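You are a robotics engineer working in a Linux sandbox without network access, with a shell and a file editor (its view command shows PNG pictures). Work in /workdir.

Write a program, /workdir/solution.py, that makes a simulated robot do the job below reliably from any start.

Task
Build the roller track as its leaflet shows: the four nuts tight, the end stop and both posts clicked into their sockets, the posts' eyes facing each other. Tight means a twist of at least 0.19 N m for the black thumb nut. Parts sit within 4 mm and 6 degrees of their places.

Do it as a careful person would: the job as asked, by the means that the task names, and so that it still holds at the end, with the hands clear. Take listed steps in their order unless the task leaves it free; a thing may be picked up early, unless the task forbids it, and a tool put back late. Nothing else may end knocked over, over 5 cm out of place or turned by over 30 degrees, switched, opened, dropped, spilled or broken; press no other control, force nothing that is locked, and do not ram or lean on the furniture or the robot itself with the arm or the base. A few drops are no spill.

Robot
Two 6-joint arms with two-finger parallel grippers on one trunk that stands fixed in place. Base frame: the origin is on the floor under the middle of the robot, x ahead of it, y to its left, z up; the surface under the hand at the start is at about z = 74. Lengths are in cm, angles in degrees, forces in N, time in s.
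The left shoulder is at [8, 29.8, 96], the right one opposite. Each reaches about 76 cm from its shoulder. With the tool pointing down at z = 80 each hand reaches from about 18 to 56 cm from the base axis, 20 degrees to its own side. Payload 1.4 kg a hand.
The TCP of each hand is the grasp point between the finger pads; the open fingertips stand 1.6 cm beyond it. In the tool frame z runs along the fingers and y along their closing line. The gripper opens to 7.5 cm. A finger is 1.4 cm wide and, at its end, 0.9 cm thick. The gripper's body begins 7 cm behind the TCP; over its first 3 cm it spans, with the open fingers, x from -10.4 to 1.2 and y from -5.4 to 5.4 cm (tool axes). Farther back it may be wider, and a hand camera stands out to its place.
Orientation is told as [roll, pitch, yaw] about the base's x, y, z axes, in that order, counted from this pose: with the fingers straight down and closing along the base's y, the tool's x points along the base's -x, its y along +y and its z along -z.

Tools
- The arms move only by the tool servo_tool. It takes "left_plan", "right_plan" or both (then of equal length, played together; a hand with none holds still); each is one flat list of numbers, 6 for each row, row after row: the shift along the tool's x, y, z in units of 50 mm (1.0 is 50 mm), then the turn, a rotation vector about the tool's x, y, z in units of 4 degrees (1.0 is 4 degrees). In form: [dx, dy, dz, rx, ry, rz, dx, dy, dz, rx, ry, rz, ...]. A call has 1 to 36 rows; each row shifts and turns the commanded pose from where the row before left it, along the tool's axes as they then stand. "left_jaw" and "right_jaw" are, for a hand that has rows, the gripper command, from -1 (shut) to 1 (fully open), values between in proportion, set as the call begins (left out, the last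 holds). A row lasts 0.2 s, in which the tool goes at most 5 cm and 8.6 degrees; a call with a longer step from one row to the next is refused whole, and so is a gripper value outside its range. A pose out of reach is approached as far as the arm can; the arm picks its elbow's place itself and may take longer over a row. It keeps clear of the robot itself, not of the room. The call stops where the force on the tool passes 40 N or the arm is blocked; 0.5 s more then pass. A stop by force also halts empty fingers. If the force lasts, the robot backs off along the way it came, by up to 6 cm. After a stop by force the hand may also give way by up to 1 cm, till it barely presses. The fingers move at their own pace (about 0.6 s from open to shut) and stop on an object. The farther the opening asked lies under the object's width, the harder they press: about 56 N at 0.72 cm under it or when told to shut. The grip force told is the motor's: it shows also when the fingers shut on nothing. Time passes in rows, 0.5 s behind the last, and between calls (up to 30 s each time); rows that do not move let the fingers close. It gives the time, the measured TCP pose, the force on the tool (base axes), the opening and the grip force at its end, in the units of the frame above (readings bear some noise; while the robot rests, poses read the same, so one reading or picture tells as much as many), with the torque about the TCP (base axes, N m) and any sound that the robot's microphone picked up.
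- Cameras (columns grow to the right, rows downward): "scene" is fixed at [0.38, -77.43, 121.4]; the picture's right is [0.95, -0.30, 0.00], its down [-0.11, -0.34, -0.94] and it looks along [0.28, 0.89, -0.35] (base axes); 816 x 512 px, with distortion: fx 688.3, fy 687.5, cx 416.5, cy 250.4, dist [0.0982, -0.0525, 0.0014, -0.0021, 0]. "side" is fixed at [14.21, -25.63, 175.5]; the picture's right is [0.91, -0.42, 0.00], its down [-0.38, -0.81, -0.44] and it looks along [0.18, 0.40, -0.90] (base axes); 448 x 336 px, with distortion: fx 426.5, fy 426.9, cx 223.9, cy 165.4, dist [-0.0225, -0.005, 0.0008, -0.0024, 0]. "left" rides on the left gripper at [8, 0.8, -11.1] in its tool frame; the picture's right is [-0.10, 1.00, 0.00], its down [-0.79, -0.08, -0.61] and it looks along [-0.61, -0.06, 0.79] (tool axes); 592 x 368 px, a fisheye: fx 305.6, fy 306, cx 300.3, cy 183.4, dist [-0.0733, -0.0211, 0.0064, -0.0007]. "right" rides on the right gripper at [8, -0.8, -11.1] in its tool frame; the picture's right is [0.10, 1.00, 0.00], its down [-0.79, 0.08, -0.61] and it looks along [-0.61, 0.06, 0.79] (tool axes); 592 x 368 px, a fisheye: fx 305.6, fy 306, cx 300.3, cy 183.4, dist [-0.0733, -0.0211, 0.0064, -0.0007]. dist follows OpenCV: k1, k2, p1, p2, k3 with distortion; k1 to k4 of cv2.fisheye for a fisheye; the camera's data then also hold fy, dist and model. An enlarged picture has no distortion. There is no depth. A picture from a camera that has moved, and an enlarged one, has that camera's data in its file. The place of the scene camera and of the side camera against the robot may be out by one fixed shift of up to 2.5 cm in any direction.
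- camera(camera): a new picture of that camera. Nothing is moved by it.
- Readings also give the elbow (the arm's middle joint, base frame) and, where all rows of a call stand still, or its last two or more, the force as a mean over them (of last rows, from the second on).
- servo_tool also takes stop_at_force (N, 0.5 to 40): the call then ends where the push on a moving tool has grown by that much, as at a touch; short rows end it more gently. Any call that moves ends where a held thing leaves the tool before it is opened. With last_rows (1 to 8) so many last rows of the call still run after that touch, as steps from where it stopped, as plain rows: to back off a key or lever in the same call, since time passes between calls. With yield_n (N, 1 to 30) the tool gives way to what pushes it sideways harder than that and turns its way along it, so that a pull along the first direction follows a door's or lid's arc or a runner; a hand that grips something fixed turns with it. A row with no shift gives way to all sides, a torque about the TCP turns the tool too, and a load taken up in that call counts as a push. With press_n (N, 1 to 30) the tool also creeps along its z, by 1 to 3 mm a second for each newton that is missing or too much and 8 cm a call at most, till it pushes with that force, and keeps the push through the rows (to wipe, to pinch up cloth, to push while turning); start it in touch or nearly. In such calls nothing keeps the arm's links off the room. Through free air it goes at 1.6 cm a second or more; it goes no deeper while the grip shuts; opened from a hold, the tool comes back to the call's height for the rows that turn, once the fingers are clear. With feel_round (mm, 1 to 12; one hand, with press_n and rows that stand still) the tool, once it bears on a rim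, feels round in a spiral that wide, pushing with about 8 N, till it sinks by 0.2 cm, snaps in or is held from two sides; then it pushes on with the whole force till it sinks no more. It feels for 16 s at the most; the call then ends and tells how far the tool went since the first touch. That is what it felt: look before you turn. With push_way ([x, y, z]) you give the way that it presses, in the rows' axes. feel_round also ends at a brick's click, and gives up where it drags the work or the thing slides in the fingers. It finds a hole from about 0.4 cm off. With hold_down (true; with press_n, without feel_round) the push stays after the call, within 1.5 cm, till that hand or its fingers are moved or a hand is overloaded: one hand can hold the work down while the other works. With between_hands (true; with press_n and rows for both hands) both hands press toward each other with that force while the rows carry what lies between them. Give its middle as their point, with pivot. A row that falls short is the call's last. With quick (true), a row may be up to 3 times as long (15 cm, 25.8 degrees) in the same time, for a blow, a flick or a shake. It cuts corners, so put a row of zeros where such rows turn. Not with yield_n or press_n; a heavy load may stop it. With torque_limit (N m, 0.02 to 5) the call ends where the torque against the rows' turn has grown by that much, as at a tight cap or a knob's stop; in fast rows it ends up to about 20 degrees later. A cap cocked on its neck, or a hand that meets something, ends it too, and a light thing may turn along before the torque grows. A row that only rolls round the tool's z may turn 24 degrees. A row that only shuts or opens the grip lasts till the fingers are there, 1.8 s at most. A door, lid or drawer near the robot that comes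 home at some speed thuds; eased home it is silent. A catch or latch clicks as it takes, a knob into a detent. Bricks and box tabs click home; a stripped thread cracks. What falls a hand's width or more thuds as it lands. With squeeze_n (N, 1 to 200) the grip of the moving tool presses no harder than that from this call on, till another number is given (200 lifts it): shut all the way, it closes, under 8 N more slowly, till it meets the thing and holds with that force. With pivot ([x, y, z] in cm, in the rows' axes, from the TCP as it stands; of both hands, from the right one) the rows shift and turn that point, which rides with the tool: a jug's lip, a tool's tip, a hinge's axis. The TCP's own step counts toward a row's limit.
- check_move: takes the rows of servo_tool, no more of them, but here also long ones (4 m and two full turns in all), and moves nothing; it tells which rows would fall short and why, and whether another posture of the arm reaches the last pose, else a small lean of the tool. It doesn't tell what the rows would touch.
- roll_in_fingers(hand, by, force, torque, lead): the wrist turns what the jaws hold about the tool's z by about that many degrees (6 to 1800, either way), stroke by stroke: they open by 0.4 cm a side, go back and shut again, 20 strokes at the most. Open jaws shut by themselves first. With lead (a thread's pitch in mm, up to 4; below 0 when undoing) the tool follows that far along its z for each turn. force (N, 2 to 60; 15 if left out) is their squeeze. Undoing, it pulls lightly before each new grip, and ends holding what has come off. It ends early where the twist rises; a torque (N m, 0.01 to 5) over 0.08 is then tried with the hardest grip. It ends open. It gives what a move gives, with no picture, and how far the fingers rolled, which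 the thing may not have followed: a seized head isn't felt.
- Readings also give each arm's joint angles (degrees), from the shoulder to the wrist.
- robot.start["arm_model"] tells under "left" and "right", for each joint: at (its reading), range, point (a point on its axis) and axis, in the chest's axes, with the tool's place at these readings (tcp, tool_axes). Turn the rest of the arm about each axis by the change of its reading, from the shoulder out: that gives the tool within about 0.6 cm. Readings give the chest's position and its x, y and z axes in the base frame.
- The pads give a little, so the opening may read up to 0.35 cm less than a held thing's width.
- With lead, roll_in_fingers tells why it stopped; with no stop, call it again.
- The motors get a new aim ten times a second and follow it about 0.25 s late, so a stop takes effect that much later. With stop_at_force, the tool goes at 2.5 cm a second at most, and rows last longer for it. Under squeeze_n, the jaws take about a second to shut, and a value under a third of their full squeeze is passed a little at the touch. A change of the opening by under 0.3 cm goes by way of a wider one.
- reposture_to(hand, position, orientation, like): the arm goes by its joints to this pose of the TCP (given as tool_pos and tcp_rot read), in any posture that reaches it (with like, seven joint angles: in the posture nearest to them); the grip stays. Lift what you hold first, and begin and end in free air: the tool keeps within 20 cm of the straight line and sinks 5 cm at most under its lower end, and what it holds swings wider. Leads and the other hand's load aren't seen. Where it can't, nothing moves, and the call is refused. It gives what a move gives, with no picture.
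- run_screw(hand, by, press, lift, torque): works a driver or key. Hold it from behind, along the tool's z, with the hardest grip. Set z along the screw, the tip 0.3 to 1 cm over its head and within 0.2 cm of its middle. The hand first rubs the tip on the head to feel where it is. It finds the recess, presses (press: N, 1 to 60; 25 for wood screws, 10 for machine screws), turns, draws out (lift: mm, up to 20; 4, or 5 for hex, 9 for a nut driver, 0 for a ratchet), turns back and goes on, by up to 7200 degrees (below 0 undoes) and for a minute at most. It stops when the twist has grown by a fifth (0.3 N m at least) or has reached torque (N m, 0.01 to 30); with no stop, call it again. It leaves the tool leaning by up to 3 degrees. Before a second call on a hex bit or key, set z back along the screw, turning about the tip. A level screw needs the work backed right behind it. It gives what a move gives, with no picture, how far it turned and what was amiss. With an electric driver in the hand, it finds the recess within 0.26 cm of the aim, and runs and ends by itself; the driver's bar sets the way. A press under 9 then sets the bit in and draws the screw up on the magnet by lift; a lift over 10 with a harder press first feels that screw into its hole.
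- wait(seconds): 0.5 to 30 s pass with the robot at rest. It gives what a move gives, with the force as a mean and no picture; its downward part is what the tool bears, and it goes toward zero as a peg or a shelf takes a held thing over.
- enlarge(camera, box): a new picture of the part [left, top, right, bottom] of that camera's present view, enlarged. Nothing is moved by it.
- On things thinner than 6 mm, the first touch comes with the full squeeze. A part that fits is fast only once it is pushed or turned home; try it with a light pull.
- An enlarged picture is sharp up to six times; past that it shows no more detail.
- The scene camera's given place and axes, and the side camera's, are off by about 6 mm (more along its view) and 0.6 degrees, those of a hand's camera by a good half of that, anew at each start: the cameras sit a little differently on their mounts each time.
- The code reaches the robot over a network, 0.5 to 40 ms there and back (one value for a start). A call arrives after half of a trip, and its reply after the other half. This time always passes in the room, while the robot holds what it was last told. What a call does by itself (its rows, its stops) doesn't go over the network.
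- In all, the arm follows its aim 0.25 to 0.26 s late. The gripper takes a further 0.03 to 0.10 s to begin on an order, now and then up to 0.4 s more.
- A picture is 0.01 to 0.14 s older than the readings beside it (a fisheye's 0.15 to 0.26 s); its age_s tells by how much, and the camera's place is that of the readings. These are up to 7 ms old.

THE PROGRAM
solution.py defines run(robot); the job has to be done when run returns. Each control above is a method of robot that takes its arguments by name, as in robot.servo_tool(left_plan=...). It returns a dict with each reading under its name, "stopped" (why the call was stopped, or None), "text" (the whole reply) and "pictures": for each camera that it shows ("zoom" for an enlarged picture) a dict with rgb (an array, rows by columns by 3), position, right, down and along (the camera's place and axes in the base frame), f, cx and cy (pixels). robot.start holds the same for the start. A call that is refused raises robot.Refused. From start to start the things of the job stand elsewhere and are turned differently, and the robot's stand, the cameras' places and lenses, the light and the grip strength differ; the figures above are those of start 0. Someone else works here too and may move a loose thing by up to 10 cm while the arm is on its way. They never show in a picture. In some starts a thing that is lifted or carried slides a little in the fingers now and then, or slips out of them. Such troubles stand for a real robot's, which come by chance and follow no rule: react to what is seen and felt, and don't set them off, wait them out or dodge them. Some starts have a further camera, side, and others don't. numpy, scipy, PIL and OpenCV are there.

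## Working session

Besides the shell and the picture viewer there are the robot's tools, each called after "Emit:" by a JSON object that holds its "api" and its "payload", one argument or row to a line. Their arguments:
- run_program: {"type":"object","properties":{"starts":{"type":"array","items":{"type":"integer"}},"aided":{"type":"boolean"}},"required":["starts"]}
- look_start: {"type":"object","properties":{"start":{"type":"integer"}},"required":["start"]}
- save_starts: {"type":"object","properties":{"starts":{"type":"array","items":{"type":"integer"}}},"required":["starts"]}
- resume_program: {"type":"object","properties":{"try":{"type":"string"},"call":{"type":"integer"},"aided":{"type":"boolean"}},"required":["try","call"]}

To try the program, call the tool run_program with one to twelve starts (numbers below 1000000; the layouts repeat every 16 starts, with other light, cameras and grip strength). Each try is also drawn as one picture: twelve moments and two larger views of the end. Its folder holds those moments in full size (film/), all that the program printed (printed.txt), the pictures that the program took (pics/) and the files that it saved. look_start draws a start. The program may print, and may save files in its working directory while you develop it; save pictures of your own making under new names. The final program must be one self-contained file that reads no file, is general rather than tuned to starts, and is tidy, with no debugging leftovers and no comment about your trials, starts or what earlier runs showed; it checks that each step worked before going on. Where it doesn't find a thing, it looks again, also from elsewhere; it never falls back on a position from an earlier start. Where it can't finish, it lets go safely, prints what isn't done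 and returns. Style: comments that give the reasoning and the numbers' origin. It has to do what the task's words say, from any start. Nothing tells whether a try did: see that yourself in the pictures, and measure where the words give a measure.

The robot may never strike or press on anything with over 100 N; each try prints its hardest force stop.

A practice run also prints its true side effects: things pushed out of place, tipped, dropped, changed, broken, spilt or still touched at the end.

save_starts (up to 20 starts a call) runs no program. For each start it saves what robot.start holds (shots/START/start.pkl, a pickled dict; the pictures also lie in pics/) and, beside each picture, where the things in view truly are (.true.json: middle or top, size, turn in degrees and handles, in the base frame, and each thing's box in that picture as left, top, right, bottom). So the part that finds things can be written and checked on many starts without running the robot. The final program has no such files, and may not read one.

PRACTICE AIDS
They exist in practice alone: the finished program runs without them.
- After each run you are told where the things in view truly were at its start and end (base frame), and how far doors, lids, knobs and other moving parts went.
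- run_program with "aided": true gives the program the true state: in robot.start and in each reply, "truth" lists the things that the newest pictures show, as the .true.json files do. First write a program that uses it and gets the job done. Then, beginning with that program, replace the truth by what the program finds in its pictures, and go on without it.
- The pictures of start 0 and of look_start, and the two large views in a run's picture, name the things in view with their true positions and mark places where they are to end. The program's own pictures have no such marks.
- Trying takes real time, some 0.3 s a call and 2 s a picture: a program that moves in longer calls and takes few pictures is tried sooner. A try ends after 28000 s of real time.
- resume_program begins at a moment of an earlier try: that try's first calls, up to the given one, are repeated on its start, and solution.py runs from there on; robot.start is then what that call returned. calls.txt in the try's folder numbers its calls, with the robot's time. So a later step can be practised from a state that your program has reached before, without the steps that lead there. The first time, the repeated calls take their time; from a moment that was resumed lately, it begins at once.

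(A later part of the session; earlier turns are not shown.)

```bash
cd /workdir; ls; ls src dev | head -80; wc -l src/*; cat build.sh; cat src/10_geometry.py src/20_models.py
```

```text
__pycache__
build.sh
dev
mont.py
pics
runs
shots
solution.py
src
start0
tmp
dev:
__pycache__
ba.py
base.py
ck.sh
d1.py
d10.py
d11.py
d12.py
d13.py
d14.py
d15.py
d16.py
d17.py
d18.py
d19.py
d2.py
d20.py
d21.py
d22.py
d23.py
d24.py
d25.py
d26.py
d27.py
d3.py
d4.py
d5.py
d6.py
d7.py
d8.py
d9.py
e2.py
e3.py
e4.py
e5.py
e6.py
e_survey.py
f1.py
f2.py
f3.py
hooks.py
kin0.py
lg.sh
models0.py
off.py
plot.py
show.py
t1.py
t2.py
t3.py
t4.py
t5.py
t6.py
tri.py
v.py
vis.py

src:
10_geometry.py
20_models.py
30_vision.py
35_search.py
40_arm.py
50_survey.py
60_plan.py
70_hands.py
  161 src/10_geometry.py
  137 src/20_models.py
  245 src/30_vision.py
  146 src/35_search.py
  230 src/40_arm.py
  203 src/50_survey.py
  136 src/60_plan.py
  132 src/70_hands.py
 1390 total
#!/bin/bash
# build.sh [extra dev file...] : development build; build.sh final : the tidy program
cd /workdir
if [ "$1" = final ]; then cat src/*.py > solution.py; else
 (echo "import os; os.environ['OMP_NUM_THREADS']=os.environ['OPENBLAS_NUM_THREADS']='1'"; cat src/*.py dev/hooks.py "$@") > solution.py; fi
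python3 -m py_compile solution.py
"""Builds the roller track: side plates, rollers, rails, nuts, end stop and posts, in the leaflet's order.

The arms read some degrees off, and the fits are a millimetre wide. So the hand cameras do the measuring: wire models
of the parts are fitted to the edges in their pictures. That first calibrates each arm, then finds each part just
before it is gripped, and last shows the held part and its seat in one picture, whatever the arm's error is.

Lengths are in cm, angles in degrees, poses are 4 x 4 matrices in the base frame unless they are named otherwise.
"""
import itertools

import cv2
import numpy as np
from scipy.optimize import least_squares
from scipy.spatial import ConvexHull
from scipy.spatial.transform import Rotation

TABLE = 74.0  # the surface's height, from the task


class Trouble(Exception):
    """A step did not work out; the text says what was seen or felt."""


# ---------------------------------------------------------------------------------------------------------- geometry

def shift(x=0.0, y=0.0, z=0.0):
    M = np.eye(4)
    M[:3, 3] = x, y, z
    return M


def turn(axis, degrees):
    M = np.eye(4)
    i, j = (axis + 1) % 3, (axis + 2) % 3
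    M[i, i] = M[j, j] = np.cos(np.radians(degrees))
    M[j, i] = np.sin(np.radians(degrees))
    M[i, j] = -M[j, i]
    return M


def Rx(degrees):
    return turn(0, degrees)


def Ry(degrees):
    return turn(1, degrees)


def Rz(degrees):
    return turn(2, degrees)


def step(x):
    """The pose that shifts by x[:3] and turns by the rotation vector x[3:]."""
    M = shift(*x[:3])
    M[:3, :3] = cv2.Rodrigues(np.radians(np.asarray(x[3:], float)))[0]
    return M


def twist(M):
    """The inverse of step."""
    return np.r_[M[:3, 3], Rotation.from_matrix(M[:3, :3]).as_rotvec(degrees=True)]


def inv(M):
    N = np.eye(4)
    N[:3, :3], N[:3, 3] = M[:3, :3].T, -M[:3, 3] @ M[:3, :3]
    return N


def apply(M, P):
    return np.asarray(P, float) @ M[:3, :3].T + M[:3, 3]


def norm(v):
    return np.linalg.norm(v, axis=-1)


def unit(v):
    return v / (norm(v)[..., None] + 1e-12)


def heading(M):
    return np.degrees(np.arctan2(M[1, 0], M[0, 0]))


def tilt(M):
    return np.degrees(np.arccos(min(abs(M[2, 2]), 1.0)))


def level(M):
    """The upright frame at the place of M."""
    return shift(*M[:3, 3]) @ Rz(heading(M))


def ramp(x, zero, one):
    return np.clip((x - zero) / (one - zero), 0, 1)


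def box(x, y, z):
    return np.array(list(itertools.product(x, y, z)), float)


def drum(levels, sides=24):
    """Corners of a round body about z from (radius, height) pairs; its mean radius is the one given."""
    a = np.arange(sides) * 2 * np.pi / sides
    ring = np.c_[np.cos(a), np.sin(a)] * 2 / (1 + np.cos(np.pi / sides))
    return np.vstack([np.c_[r * ring, np.full(sides, z)] for r, z in levels])


class Solid:
    """A union of convex pieces, with the edges that a picture can show of it.

    Each edge is (start, end, normal of one face, normal of the other). holes are rims in an upper face. With
    grounded, edges on z = 0 are left out, because the contact shadow smears them.
    """

    def __init__(self, pieces, holes=(), grounded=False):
        planes, edges = [], []
        for V in pieces:
            hull = ConvexHull(V)
            faces = hull.equations
            planes.append(faces[np.unique(np.round(faces, 4), axis=0, return_index=True)[1]])
            edges += [[*V[np.delete(corners, k)], faces[i, :3], faces[j, :3]]
                      for i, corners in enumerate(hull.simplices) for k, j in enumerate(hull.neighbors[i])
                      if j > i and faces[i, :3] @ faces[j, :3] < 0.9999]
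        self.planes, self.first = np.vstack(planes), np.cumsum([0] + [len(p) for p in planes[:-1]])
        self.corners = np.vstack(pieces)
        self.bounds = box(*zip(self.corners.min(0), self.corners.max(0)))
        self.middle = self.bounds.mean(0)
        self.radius = norm(self.corners - self.middle).max()
        points = np.vstack([np.linspace(a, b, 2 + int(norm(b - a) / 0.5)) for a, b, _, _ in edges])
        self.points = points[np.unique(np.round(points / 0.3), axis=0, return_index=True)[1]]
        kept = []
        for a, b, m, n in edges:
            if grounded and max(a[2], b[2]) < 1e-3:
                continue
            # Where another piece covers either face, the edge is only a seam.
            P = a + np.linspace(0.0125, 0.9875, 40)[:, None] * (b - a)
            bare = np.minimum(self.gap(P + 0.01 * (m - unit(n - m * (m @ n)))),
                              self.gap(P + 0.01 * (n - unit(m - n * (m @ n))))) >= 0
            kept += [[a + (b - a) * i / 40, a + (b - a) * j / 40, m, n]
                     for i, j in np.flatnonzero(np.diff(np.r_[0, bare, 0])).reshape(-1, 2)]
        sharp = [m @ n < 0.85 for _, _, m, n in kept]  # blunter edges are facets of a round face
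        kept += [[a, b, (0, 0, 1), (0, 0, 1)] for rim in holes for a, b in zip(rim, np.roll(rim, 1, 0))]
        self.edges = np.array(kept, float)
        self.sharp = np.array(sharp + [True] * (len(kept) - len(sharp)))

    def gap(self, P):
        """How far the points are outside; a little too small off the corners, negative inside."""
        return np.maximum.reduceat(P @ self.planes[:, :3].T + self.planes[:, 3], self.first, axis=1).min(1)

    def hides(self, P, eye, margin=0.0):
        """Which of the lines from the points to the eye pass through the solid."""
        a = (P @ self.planes[:, :3].T + self.planes[:, 3] - margin).astype(np.float32)
        b = (self.planes[:, :3] @ eye + self.planes[:, 3] - margin).astype(np.float32)
        t = a / (a - b + 1e-9)
        enter, leave = np.where(a > 0, np.where(b > 0, 2, t), 0), np.where((a <= 0) & (b > 0), t, 1)
        return (np.maximum.reduceat(enter, self.first, axis=1) < np.minimum.reduceat(leave, self.first, axis=1)).any(1)


# ------------------------------------------------------------------------------------------------------------ models
# All sizes were measured by fitting these shapes to close pictures of the kit. The bed's frame has x along the track
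# toward the red socket, y toward the white socket and z up from the table.

PITCH, GAUGE, STUD_X, SOCKET_Y = 3.6, 3.6, 10.8, 6.2
BED_TOP, SOCKET_TOP, PILLAR_TOP, RAIL_TOP, STUD_TOP = 1.0, 1.78, 5.6, 6.8, 7.8
SIGNS = (1, -1)


def pair(x):
    return -x, x


def bed_solid():
    floor = BED_TOP - 0.05  # the board's rounded edge shows this much lower than its top
    pieces = [box(pair(12.5), pair(8), (0, floor))]
    pillar = [np.vstack([box((10.03, 11.6), pair(0.89), (floor, 5.42)), box((10.17, 11.6), pair(0.89), [PILLAR_TOP])]),
              drum([(0.29, PILLAR_TOP), (0.29, STUD_TOP - 0.08), (0.21, STUD_TOP)], 16) + (STUD_X, 0, 0)]
    pillar += [np.vstack([box((9.2, 10.03), (s * 0.34, s * 0.89), (floor, 5.42)),
                          box((9.2, 10.17), (s * 0.51, s * 0.89), [PILLAR_TOP])]) for s in SIGNS]
    pieces += [P * (sx, 1, 1) + (0, sy * GAUGE, 0) for sx in SIGNS for sy in SIGNS for P in pillar]
    wall = np.vstack([box([r], pair(r), [z]) for r, z in
                      ((1.5, floor), (1.5, SOCKET_TOP), (1.23, SOCKET_TOP), (1.13, 1.63), (1.13, floor))])
    pieces += [apply(shift(*at) @ Rz(a), wall) for at in ((0, SOCKET_Y), (0, -SOCKET_Y), (STUD_X, 0))
               for a in (0, 90, 180, 270)]
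    return Solid(pieces, grounded=True)


def teeth(length, notch):
    """The x ranges between five notches of that half width."""
    cuts = [-length] + [i * PITCH + s * notch for i in range(-2, 3) for s in (-1, 1)] + [length]
    return list(zip(cuts[::2], cuts[1::2]))


def plate_pieces():
    return [box(pair(9.9), pair(0.3), (0, 3.14))] + [
        np.vstack([box(a, pair(0.3), (3.14, 4.44)), box(b, pair(0.3), [4.6])])
        for a, b in zip(teeth(9.9, 0.34), teeth(9.9, 0.49))]


def rack_pieces():
    return [box(pair(9.5), pair(4.2), (0, 0.75))] + [
        box((7 * sx, 9 * sx), (2.6 * sy + 0.45 * s, 2.6 * sy + 1.2 * s), (0.75, 2.18))
        for sx, sy, s in itertools.product(SIGNS, repeat=3)]


def tray_pieces():
    return [box(pair(9.4), pair(4.4), (0, 0.45))] + [
        box(x, (3.3 * s, 3.9 * s), (0.45, 2.5)) for x in teeth(9.0, 0.35) for s in SIGNS]


def roller_pieces():
    return [apply(Rx(90), P) for P in [drum([(0.88, -3.1), (1, -2.98), (1, 2.98), (0.88, 3.1)])] +
            [drum([(0.29, 3.1 * s), (0.29, 4.14 * s), (0.24, 4.19 * s)], 16) for s in SIGNS]]


def post_solid():
    """The eye looks along y."""
    return Solid([box(pair(1.1), pair(1.1), (0, 1.17)), box(pair(0.575), pair(0.575), (1.17, 6.25)),
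                  box(pair(0.97), pair(0.76), (6.25, 8.36)),
                  apply(shift(z=7.32) @ Rx(-90), drum([(0.67, 0.76), (0.67, 1.16)]))])


def on_leaflet(up, along, out=(0,)):
    """Points on the leaning leaflet. Its frame lies under the last panel, the one with the track from above."""
    return apply(shift(-2.4, 0, 0.6) @ Ry(-60), box(up, along, out))


def leaflet_solid():
    rims = [on_leaflet(up, along)[[0, 1, 3, 2]] for up, along in
            (((0.8, 27), (-6.4, 33.8)), ((0.8, 27), (7.0, 20.4)), ((9.5, 18.3), (-6.4, 33.8)), ((1.2, 8.1), pair(5.3)))]
    return Solid([on_leaflet((0, 31), (-7.3, 34.7), (-0.3, 0))], rims)


IN_RACK = [shift(0, 2.6 * s, 0.8) for s in SIGNS]
IN_TRAY = [shift(PITCH * i, 0, 2.0) for i in range(-2, 3)]
SOLIDS = {
    "bed": bed_solid(), "plate": Solid(plate_pieces()), "roller": Solid(roller_pieces()),
    "rack": Solid(rack_pieces(), grounded=True), "tray": Solid(tray_pieces(), grounded=True),
    "full rack": Solid(rack_pieces() + [apply(M, P) for M in IN_RACK for P in plate_pieces()], grounded=True),
    "full tray": Solid(tray_pieces() + [apply(M, roller_pieces()[0]) for M in IN_TRAY], grounded=True),
    "rail": Solid([box(pair(11.82), pair(0.8), (0, 1.16))],
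                  [drum([(0.34, 1.16)], 16) + (s * STUD_X, 0, 0) for s in SIGNS]),
    "nut": Solid([drum([(1.21, 0), (1.21, 1.38)])], [drum([(0.39, 1.38)], 16)]),
    "stop": Solid([box(pair(1.1), pair(1.1), (0, 1.17)), box(pair(0.48), pair(2.2), (1.35, 6.85))]),
    "reflector": post_solid(), "sender": post_solid(), "leaflet": leaflet_solid(),
}

# The gripper in the tool frame. A finger is a wedge that flares away from the camera; its inner face is at y = 0.
TIP = 1.6
FINGER_OUTLINE = np.array([  # as the hand camera sees it: outer edge, tip, and the far edge of the inner face
    [0.53, 2.4, -5.18], [0.51, 0.77, -1.26], [0.5, 0.36, 1.08], [0.53, 0.25, 1.47], [0.48, 0.04, 1.43],
    [-0.46, -0.01, 1.47], [-1.77, 0.0, 0.16], [-2.98, 0.08, -1.19], [-4.75, 0.2, -3.17]])


def finger_solids(levels):
    """Both fingers from cross sections (z, x near the camera, far x, thickness)."""
    cuts = [box((near, far), (0, thick), [z]) for z, near, far, thick in levels]
    return [Solid([np.vstack(two) * (1, s, 1) for two in zip(cuts, cuts[1:])]) for s in SIGNS]


SEEN_FINGERS = finger_solids([(1.47, 0.53, -0.5, 0.28), (-1.26, 0.53, -3.1, 0.78), (-7, 0.6, -8.5, 3.2)])
SOLID_FINGERS = finger_solids([(TIP, 0.7, -0.7, 0.9), (-1.2, 0.7, -3.1, 0.9), (-4, 0.8, -5.6, 2), (-7, 1.2, -10.4, 2.6)])
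PALM = Solid([box((-10.4, 1.6), pair(6), (-10, -7)), box((-10, 0), pair(4), (-20, -10))])
CAMERA = Solid([box((6, 11.5), pair(2.8), (-15, -10))])


def gripper(tool, width, fingers):
    return [(f, tool @ shift(y=s * width / 2)) for f, s in zip(fingers, SIGNS)] + [(PALM, tool)]


class Thing:
    """A thing on the table, or in a holder (bed, rack, tray or arm) with which it moves; local is its pose in that."""

    def __init__(self, kind, local, holder=None):
        self.kind, self.local, self.holder = kind, local, holder

    def put(self, pose, holder):
        self.local, self.holder = inv(holder.pose) @ pose if holder else pose, holder

    @property
    def pose(self):
        return self.holder.pose @ self.local if self.holder else self.local

    @property
    def solid(self):
        return SOLIDS[self.kind]

    @property
    def middle(self):
        return apply(self.pose, self.solid.middle)

    @property
    def bounds(self):
        return apply(self.pose, self.solid.bounds)
```

```bash
cd /workdir; cat src/30_vision.py src/35_search.py
```

```text
# ------------------------------------------------------------------------------------------------------------- vision

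HUES = {  # middle and half width of the hue, least saturation
    "red": (0, 17, 0.4), "blue": (218, 20, 0.4), "green": (143, 25, 0.35), "yellow": (50, 12, 0.5), "wood": (34, 13, 0.25)}
PAINT = {"roller": "green", "rail": "yellow", "stop": "red", "sender": "blue"}


class View:
    """An enlarged hand-camera picture. Its pose follows the arm's calibration, also a later one."""

    def __init__(self, arm, picture):
        self.arm, self.rgb = arm, picture["rgb"]
        self.width = max(arm.width, PARTS[arm.held.kind].width if arm.held else 0)  # the fingers give round a load
        self.read = joints(shift(*-arm.told_base) @ picture_pose(picture) @ inv(arm.told_mount)) + arm.lash
        self.f, self.centre = picture["f"], np.array([picture["cx"], picture["cy"]]) - 0.5
        self.size = np.array(self.rgb.shape[1::-1])
        lab = cv2.GaussianBlur(cv2.cvtColor(self.rgb.astype(np.float32) / 255, cv2.COLOR_RGB2Lab), (0, 0), 0.6)
        self.lab = (100 * lab).astype(np.int16)  # whole hundredths take half the memory
        self.maps = {}

    @property
    def tool(self):
        return self.arm.forward(self.read + self.arm.offsets)

    @property
    def pose(self):
        return self.tool @ self.arm.mount

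    def project(self, Q):
        return Q[..., :2] / np.maximum(Q[..., 2:], 1e-3) * self.f + self.centre

    def profiles(self, px, normal, reach):
        """Lab colours across the picture's edges, a pixel apart and averaged a little along them."""
        across = np.arange(-reach, reach + 1)[:, None] * normal[:, None]
        return sum(sample(self.lab, (px + k * normal[:, ::-1] * (1, -1))[:, None] + across) / 300 for k in (-1.7, 0, 1.7))

    def colour(self, name):
        """How well each pixel has the colour, from 0 to 255; "open" marks those that the gripper does not hide."""
        if "open" not in self.maps:
            self.sort_colours()
        if name == "busy" and name not in self.maps:
            reach = int(self.f / 25) | 1  # the width of a post's stem, seen from afar
            self.maps[name] = cv2.dilate(self.edges()[0], np.ones((reach, reach), np.uint8))
        return 255 - self.maps[name[4:]] if name.startswith("not ") else self.maps[name]

    def sort_colours(self):
        free = np.full(self.rgb.shape[:2], 255, np.uint8)
        for solid, M in gripper(np.eye(4), self.width, SEEN_FINGERS):
            Q = apply(inv(self.arm.mount) @ M, solid.points)
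            cv2.fillConvexPoly(free, cv2.convexHull(self.project(Q[Q[:, 2] > 1.5]).astype(np.int32)), 0)
        rgb = cv2.GaussianBlur(self.rgb, (0, 0), 0.8).astype(np.float32) + 4
        self.white = self.arm.white
        if self.white is None:
            # The table is grey, so in a wide view the commonest tint near grey is that of the light and the camera.
            some = rgb[::6, ::6][free[::6, ::6] > 0]
            tints, tint = np.log(some / some.mean(1, keepdims=True)), np.zeros(3)
            for width in (0.3, 0.2, 0.12, 0.08):
                grey = np.exp(-0.5 * (norm(tints - tint) / width) ** 2) * some.mean(1)
                tint = grey @ tints / (grey.sum() + 1e-6)
            self.white = np.exp(tint) * np.percentile(some.mean(1)[grey >= np.median(grey)], 80)
        hue, saturation, value = cv2.split(cv2.cvtColor((rgb / self.white).astype(np.float32), cv2.COLOR_RGB2HSV))
        maps = {key: ramp(abs((hue - middle + 180) % 360 - 180), half + 4, half - 4) * ramp(saturation, least - 0.1, least + 0.1)
                for key, (middle, half, least) in HUES.items()}
        maps["dark"] = ramp(value, 0.8, 0.55) * ramp(saturation, 0.45, 0.3)
        maps["black"] = ramp(value, 0.5, 0.3) * ramp(saturation, 0.6, 0.4)
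        maps["pale"] = ramp(value, 0.3, 0.5) * ramp(saturation, 0.3, 0.18)
        self.maps.update({key: (255 * m).astype(np.uint8) for key, m in maps.items()}, open=free)

    def edges(self):
        """How clear an edge each pixel has, and across which direction, in steps of 1/256 of a half turn."""
        if "edges" not in self.maps:
            lab = cv2.GaussianBlur(self.lab.astype(np.float32) / 100, (0, 0), 0.7)
            dx, dy = (cv2.Sobel(lab, cv2.CV_32F, i, 1 - i) / 8 for i in (1, 0))
            xx, yy, xy = (dx * dx).sum(2), (dy * dy).sum(2), (dx * dy).sum(2)
            self.maps["edges"] = ((255 * (xx + yy) / (xx + yy + 1)).astype(np.uint8),
                                  (np.arctan2(2 * xy, xx - yy) * 128 / np.pi % 256).astype(np.uint8))
        return self.maps["edges"]


def sample(image, px):
    return cv2.remap(image, px.astype(np.float32), None, cv2.INTER_LINEAR, borderMode=cv2.BORDER_REPLICATE)


def outline(view, thing, others, spacing):
    """Points on the edges that the view shows of a thing: their places, directions and, on its silhouette, ways out."""
    camera, M = view.pose, thing.pose
    N = inv(camera) @ M
    eye, E = inv(N)[:3, 3], thing.solid.edges
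    front = np.einsum("ek,efk->fe", eye - E[:, 0], E[:, 2:]) > 0
    rim = front[0] ^ front[1]
    drawn = rim | thing.solid.sharp & front[0]
    E, rim = E[drawn], rim[drawn]
    ends = apply(N, E[:, :2])
    ends[..., 2] = np.maximum(ends[..., 2], 2)
    length = np.minimum(norm(view.project(ends[:, 0]) - view.project(ends[:, 1])), 3000)
    count = np.diff(np.r_[0, np.round(np.cumsum(length) / spacing)]).astype(int)
    e = np.repeat(np.arange(len(E)), count)
    t = (np.arange(len(e)) - np.repeat(np.cumsum(count) - count, count) + 0.5) / count[e]
    P = E[e, 0] + t[:, None] * (E[e, 1] - E[e, 0])
    Q = apply(N, P)
    px = view.project(Q)
    ok = (Q[:, 2] > 2) & (px > 3).all(1) & (px < view.size - 4).all(1)
    P, e = P[ok], e[ok]
    blockers = [(thing.solid, M, 0)] + [(s, W, 0.03) for s, W in gripper(view.tool, view.width, SEEN_FINGERS)]
    for other, W, margin in blockers + [(t.solid, t.pose, 0.04) for t in others if t is not thing]:
        A, source = apply(inv(W) @ M, P + 0.02 * (E[e, 2] + E[e, 3])), apply(inv(W), camera[:3, 3])
        near = np.flatnonzero(norm(np.cross(unit(A - source), other.middle - source)) < other.radius + 0.2)
        if len(near):
            gone = near[other.hides(A[near], source, margin)]
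            P, e = np.delete(P, gone, 0), np.delete(e, gone)
    R = M[:3, :3].T
    return apply(M, P), unit(E[e, 1] - E[e, 0]) @ R, (E[e, 2] + E[e, 3]) * rim[e, None] @ R


class Match:
    """The four strongest picture edges beside each point of some things' outlines, up to reach cm away."""

    def __init__(self, view, things, reach, others):
        self.view, self.from_base = view, inv(view.pose)
        outlines = [outline(view, thing, [*things, *others], 5 if reach < 0.3 else 9) for thing in things]
        self.P, along, out = map(np.vstack, zip(*outlines))
        if not len(self.P):
            return
        Q = apply(self.from_base, self.P)
        self.px = view.project(Q)
        self.normal = unit(view.project(apply(self.from_base, self.P + 0.01 * along)) - self.px)[:, ::-1] * (1, -1)
        self.scale = view.f / np.median(Q[:, 2])
        self.reach = np.clip(reach * self.scale, 2.5, 40)
        r = int(np.ceil(self.reach))
        colours = view.profiles(self.px, self.normal, r + 2)
        slope = norm(colours[:, 2:] - colours[:, :-2]) / 2
        a, b, c = slope[:, :-2], slope[:, 1:-1], slope[:, 2:]
        peaks = np.where((b > a) & (b >= c), b, 0)
        best = np.argsort(-peaks, axis=1)[:, :4]
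        fraction = np.clip((a - c) / np.minimum(2 * (a - 2 * b + c), -1e-6), -0.5, 0.5)
        self.offset = best - r + np.take_along_axis(fraction, best, 1)
        peaks = np.take_along_axis(peaks, best, 1)
        # One Lab unit a pixel is about what stands out from the grain.
        self.strength = peaks ** 2 / (peaks ** 2 + 1) * np.sqrt(peaks / (peaks[:, :1] + 1e-6))
        # An edge of a painted part counts little unless it has that colour on its inner side, or on both sides.
        side = np.sum((view.project(apply(self.from_base, self.P + 0.01 * out)) - self.px) * self.normal, 1)
        inner = (0.5 + np.sign(side.round(6)) / 2)[:, None]
        kinds = np.repeat([thing.kind for thing in things], [len(P) for P, _, _ in outlines])
        for kind in set(kinds) & set(PAINT):
            before, after = (sample(view.colour(PAINT[kind]), self.px[:, None] + (self.offset + k)[..., None] *
                                    self.normal[:, None]) / 255 for k in (-3, 3))
            self.strength[kinds == kind] *= (0.3 + 0.7 * (inner * before + (1 - inner) * after))[kinds == kind]

    def weigh(self, move, sigma):
        Q = apply(self.from_base @ move, self.P)
        miss = self.offset - np.sum((self.view.project(Q) - self.px) * self.normal, 1)[:, None]
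        return Q, miss, self.strength * np.exp(-0.5 * (miss / sigma) ** 2)

    def hits(self, move):
        """How well each point lies on an edge. Edges are rounded by some 0.03 cm, which close up is over a pixel."""
        return self.weigh(move, max(1, 0.035 * self.scale))[2].max(1)

    def equations(self, move, frame, sigma):
        """Normal equations for a further step in the given frame."""
        Q, miss, w = self.weigh(move, sigma)
        total = w.sum(1)
        miss = (w * miss).sum(1) / (total + 1e-9)
        w = total / (total + 0.15) / (2 * max(sigma, 1)) ** 2  # halved, as neighbouring points err together
        N = self.from_base @ frame
        g = np.c_[self.normal, -np.sum(self.normal * Q[:, :2], 1) / Q[:, 2]] * self.view.f / Q[:, 2:] @ N[:3, :3]
        J = np.c_[g, np.radians(np.cross(apply(inv(N), Q), g))]
        return J.T @ (J * w[:, None]), J.T @ (w * miss)


class Fit:
    """Moves some things, as one, onto the edges in the views; pose is where the first of them comes to lie.

    doubt holds the standard errors of their places in cm and degrees, along and about the axes of frame (the first
    thing's upright frame if none is given), and x a first step. score is the share of the outline that ends on edges.
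    """

    def __init__(self, things, views, doubt, reaches=(0.5, 0.2, 0.08), others=(), frame=None, x=np.zeros(6)):
        frame = level(things[0].pose) if frame is None else frame
        prior, others = np.diag(1 / np.square(doubt)), [thing for thing in others if thing not in things]
        for reach in reaches:
            begun = frame @ step(x)
            moved = [Thing(thing.kind, begun @ inv(frame) @ thing.pose) for thing in things]
            matches = [m for m in (Match(view, moved, reach, others) for view in views) if len(m.P)]
            for share in np.geomspace(0.5, 0.2, 6):
                F, H, g = frame @ step(x), prior.copy(), -prior @ x
                for m in matches:
                    h, b = m.equations(F @ inv(begun), F, max(share * m.reach, 0.8))
                    H, g = H + h, g + b
                x = twist(step(x) @ step(1.3 * np.linalg.solve(H, g)))  # reweighting converges slowly, so overshoot
        self.move, self.x, self.information = frame @ step(x) @ inv(frame), x, H - prior
        self.pose = self.move @ things[0].pose
        hits = [m.hits(frame @ step(x) @ inv(begun)) for m in matches]
        self.count = sum(map(len, hits))
        self.score = sum(h.sum() for h in hits) / (self.count + 5)


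def best_fit(things, view, doubt, starts, others, frame=None, reach=0.5):
    """Tries a fit from several first steps, since parallel edges and shadows offer false ones."""
    rough = [Fit(things, [view], doubt, (reach, 0.6 * reach), others, frame, np.asarray(x, float)) for x in starts]
    rough.sort(key=lambda fit: -fit.score)
    fits = [Fit(things, [view], doubt, (0.2, 0.08), others, frame, fit.x) for fit in rough[:2]]
    return max(fits, key=lambda fit: fit.score)


def finger_outline(view, mount):
    """Pixels on both fingers' silhouettes, with their outward normals."""
    counts = (16, 12, 6, 3, 0, 6, 10, 10)
    P, D = np.array([(a + (i + 0.5) / n * (b - a), unit(b - a))
                     for a, b, n in zip(FINGER_OUTLINE, FINGER_OUTLINE[1:], counts) for i in range(n)]).swapaxes(0, 1)
    P = np.vstack([(P + (0, view.width / 2, 0)) * (1, s, 1) for s in SIGNS])
    D = np.vstack([D * (s, 1, s) for s in SIGNS])
    px = view.project(apply(inv(mount), P))
    return px, unit(view.project(apply(inv(mount), P + 0.01 * D)) - px)[:, ::-1] * (-1, 1)


def find_mount(arm, views):
    """The camera's pose in the tool frame, from pictures of the dark fingers at two openings."""
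    shifts = box(range(-90, 91, 3), range(-90, 91, 3), [0])[:, :2]
    score = 0
    for view in views:
        slope = np.stack(np.gradient(cv2.GaussianBlur(view.lab[..., 0] / 100, (0, 0), 3))[::-1], -1)
        px, normal = finger_outline(view, arm.told_mount)
        at = np.clip(np.round(px + shifts[:, None]), 0, view.size - 1).astype(int)
        score += np.clip(np.sum(slope[at[..., 1], at[..., 0]] * normal, -1), 0, 3).mean(1)
    x = np.r_[-shifts[score.argmax()] / views[0].f * 13, 0, 0, 0, 0]  # the fingers are some 13 cm from the camera
    doubt = np.repeat([0.4, 0.25], 3)  # how differently the cameras sit on their mounts
    for reach in (20, 10, 5, 3):
        seen = []
        for view in views:
            px, normal = finger_outline(view, arm.told_mount @ step(x))
            light = view.profiles(px, normal, reach + 2)[..., 0]
            slope = (light[:, 2:] - light[:, :-2]) / 2
            k = slope[:, 1:-1].argmax(1)
            a, b, c = (slope[np.arange(len(k)), k + i] for i in range(3))
            offset = k - reach + np.clip((a - c) / np.minimum(2 * (a - 2 * b + c), -1e-6), -0.5, 0.5)
            ok = (b > 2) & (px > 5).all(1) & (px < view.size - 6).all(1)
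            seen.append((view, ok, normal, px + offset[:, None] * normal))
        result = least_squares(lambda x: np.concatenate(
            [np.sum((finger_outline(view, arm.told_mount @ step(x))[0] - px) * normal, 1)[ok]
             for view, ok, normal, px in seen] + [x / doubt]), x, loss="soft_l1", max_nfev=12)
        x = result.x
    # The outline has 252 points in the two pictures; a true fit has most of them within a pixel.
    return arm.told_mount @ step(x) if np.sum(abs(result.fun) < 1) > 130 else None


# ------------------------------------------------------------------------------------------------------------- search

def column(*heights):
    return box([0], [0], heights)


# For each kind: the turn after which it looks the same, the grid step of a search, and points that have a colour seen
# from any side ("not" for those beside it that must not have it). The first group lies about the upright axis.
LOOKS = {
    "bed": (360, 1.0, [("dark", box((-2, 2), (-2, 2), [1])), ("dark", box((-7, -3.5, 3.5, 7), (-6, 0, 6), [1])),
                       ("red", box((9.5, 12.1), pair(1.3), [1.7])), ("blue", box(pair(1.3), (-7.5, -4.9), [1.7]))]),
    "full tray": (180, 0.7, [("green", column(2)), ("green", box(np.arange(-2, 3) * PITCH, (-2.3, 0, 2.3), [2])),
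                             ("wood", box((-8.5, -5.4, -1.8, 1.8, 5.4, 8.5), pair(3.6), [2.2]))]),
    "full rack": (180, 0.7, [("wood", column(0.75)), ("wood", box((-8.5, -4, 0, 4, 8.5), (-3.5, 0, 3.5), [0.75])),
                             ("not wood", np.vstack([box(pair(12), (-3, 0, 3), [0]), box((-6, 0, 6), pair(7), [0])]))]),
    "leaflet": (80, 0.7, [("green", on_leaflet([4.7], (-0.5, 0, 0.5))), ("yellow", on_leaflet((3.1, 6.3), (-3, 0, 3))),
                          ("not dark", on_leaflet((1.6, 10.5, 20), (8, 19, 22, 33)))]),
    "rail": (180, 0.5, [("yellow", column(0.6)), ("yellow", box((-11.4, -8, -4, 4, 8, 11.4), pair(0.4), [0.6])),
                        ("not yellow", box(pair(13.2), [0], [0.3])), ("not yellow", box((-8, 0, 8), pair(1.9), [0.6]))]),
    "roller": (180, 0.5, [("green", column(0)), ("green", box(pair(0.5), (-2.5, 0, 2.5), [0])),
                          ("not green", box([0], pair(4), [0]))]),
    "nut": (0, 0.4, [("dark", drum([(0.6, 0.7)], 6)), ("not dark", drum([(2.1, 0.6)], 10))]),
    "stop": (180, 0.5, [("red", column(0.6, 2, 4, 6.3)), ("red", box([0], pair(1.7), (2, 4, 6.3)))]),
    "sender": (90, 0.5, [("blue", column(0.6, 2, 3.5, 5, 6.6, 7.8))]),
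    "reflector": (90, 0.4, [("busy", column(0.6, 3, 5, 7.5)), ("pale", column(0.6, 2, 3.5, 5, 6.6, 7.8))]),
}


def lookup(view, Q):
    """Rows and columns of points in the camera's frame, and which of them the picture shows."""
    px = view.project(Q) + 0.5
    x, y = np.moveaxis(np.clip(px, 0, view.size - 1).astype(np.int32), -1, 0)
    return (y, x), (Q[..., 2] > 2) & (px > 0).all(-1) & (px < view.size).all(-1) & (view.colour("open")[y, x] > 0)


def placed(N, P):
    """The points P under each of the poses N."""
    return np.einsum("kij,nj->kni", N[:, :3, :3], P, optimize=True) + N[:, None, :3, 3]


def colour_score(groups, poses, views, spread=0.0, unseen=0.2):
    """For each pose, how well the marks have their colours, forgiving spread cm; a hidden group scores unseen."""
    score = 1.0
    for name, P in groups:
        total, count = 0.0, 0.0
        for view in views:
            Q = placed(inv(view.pose) @ poses, P)
            at, seen = lookup(view, Q)
            if seen.any():
                size = 2 * int(spread * view.f / np.median(Q[seen, 2])) + 1
                image = cv2.dilate(view.colour(name), np.ones((size, size), np.uint8))
                total, count = total + (image[at] / 255 * seen).mean(1), count + seen.mean(1)
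        score = score * (total + 0.1 * unseen) / (count + 0.1)
    return score * np.ones(len(poses))


def edge_score(solid, poses, views, spread):
    """For each pose, how much better the pictures' edges agree with the solid's than with edges across them."""
    lengths = norm(solid.edges[:, 1] - solid.edges[:, 0]) * solid.sharp
    at = np.linspace(0, lengths.sum(), 122)[1:-1]
    e = np.searchsorted(np.cumsum(lengths), at)
    a, b, m, n = solid.edges[e].swapaxes(0, 1)
    P = b + unit(a - b) * (np.cumsum(lengths)[e] - at)[:, None]
    total, count = 0.0, 20.0
    for view in views:
        N = inv(view.pose) @ poses
        Q = placed(N, P)
        (y, x), seen = lookup(view, Q)
        if seen.any():
            rays = -np.einsum("kij,ki->kj", N[:, :3, :3], N[:, :3, 3])[:, None] - P
            seen &= np.maximum(np.sum(rays * m, -1), np.sum(rays * n, -1)) > 0
            along = view.project(placed(N, P + 0.05 * unit(b - a))) - view.project(Q)
            k = np.round(np.arctan2(along[..., 0], -along[..., 1]) * 8 / np.pi).astype(int) % 8
            size = 2 * int(spread * view.f / np.median(Q[..., 2]).clip(8) + 0.5) + 1
            clear, across = view.edges()
            maps = np.array([cv2.dilate(clear * (across - np.uint8((32 * i - 25) % 256) < 51), np.ones((size, size), np.uint8))
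                             for i in range(8)])
            total = total + ((maps[k, y, x] / 255 - maps[(k + 4) % 8, y, x] / 510) * seen).sum(1)
            count = count + seen.sum(1)
    return total / count * np.ones(len(poses))


def candidates(kind, views, allowed, count, rest=np.eye(4), spread=0.0):
    """The likeliest poses of a thing that rests on the table where the function allowed says so, best first."""
    period, grid, groups = LOOKS[kind]
    solid = SOLIDS[kind]
    cells = box(np.arange(14, 85, grid), np.arange(-50, 60, grid), [TABLE])  # what the arms reach, and the leaflet
    cells = cells[allowed(cells)]
    poses = np.tile(rest, (len(cells), 1, 1))
    poses[:, :3, 3] += cells
    score = colour_score(groups[:1], poses, views, spread)
    cells = cells[np.argsort(-score)[:min(np.sum(score > 0.3), 6000)]]
    if not len(cells):
        return []
    span = norm(apply(rest, solid.corners)[:, :2]).max()
    turns = np.linspace(0, period, int(np.radians(period) * span / grid / 1.2) + 1, endpoint=False)
    best, scores = np.zeros((0, 4, 4)), np.zeros(0)
    for angle in turns:
        poses = np.tile(Rz(angle) @ rest, (len(cells), 1, 1))
        poses[:, :3, 3] += cells
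        best, scores = np.r_[best, poses], np.r_[scores, colour_score(groups, poses, views, spread)]
        keep = np.argsort(-scores)[:6000 if kind == "reflector" else 400]  # white on grey is told by edges alone
        best, scores = best[keep], scores[keep]
    scores *= np.concatenate([edge_score(solid, best[i:i + 1000], views, 0.55 * grid + spread)
                              for i in range(0, len(best), 1000)]).clip(0.01)
    found = []
    while len(found) < count and scores.max() > 0:
        found.append(best[scores.argmax()])
        scores[norm(best[:, :3, 3] - found[-1][:3, 3]) < min(span, 2.0) + 0.2] = 0
    return found


def shown(view, solid, M):
    """The share of a solid that lies in the picture and clear of the gripper."""
    return lookup(view, apply(inv(view.pose) @ M, solid.points))[1].mean()


def vouch(kind, views, guess, others):
    """Fits a candidate in each view that shows it, as the views disagree by millimetres. Gives a score and a pose."""
    solid, fits, hits = SOLIDS[kind], [], []
    for view in views:
        if shown(view, solid, guess) > 0.4:
            fits.append(Fit([Thing(kind, guess)], [view], (0.4, 0.4, 0.05, 0.2, 0.2, 15), (0.6, 0.3, 0.12), others))
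            colour = colour_score(LOOKS[kind][2], fits[-1].pose[None], [view], unseen=1)[0]
            hits.append(fits[-1].score * fits[-1].count * min(1.25 * colour, 1))
    return (sum(hits) / (sum(f.count for f in fits) + 10), fits[np.argmax(hits)].pose) if fits else (0.0, guess)


def eye_forward(post, views, others):
    """The post's pose with its eye along y: of its four quarter turns, that with most of the eye's colour in place."""
    marks = apply(shift(0, 1.18, 7.32) @ Rx(90), drum([(0.2, 0), (0.45, 0)], 8))
    marks = np.vstack([marks, apply(shift(0, 0.98, 7.32) @ Rx(90), drum([(0.7, 0)], 16))])
    colour, poses, votes = "red" if post.kind == "reflector" else "black", [post.pose @ Rz(90 * k) for k in range(4)], []
    for M in poses:
        votes.append(0.0)
        for view in views:
            if shown(view, post.solid, M) > 0.4:
                W = Fit([Thing(post.kind, M)], [view], (0.3, 0.3, 0.05, 0.2, 0.2, 4), (0.4, 0.15), others).pose
                Q = apply(inv(view.pose) @ W, marks)
                at, seen = lookup(view, Q)
                seen &= ~post.solid.hides(marks, apply(inv(W), view.pose[:3, 3]))
                votes[-1] += np.sum((view.colour(colour)[at] / 255 - 0.3) * seen * view.f / Q[:, 2])
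    LOG("eye", post.kind, np.array(votes).round())
    return poses[np.argmax(votes)]
```

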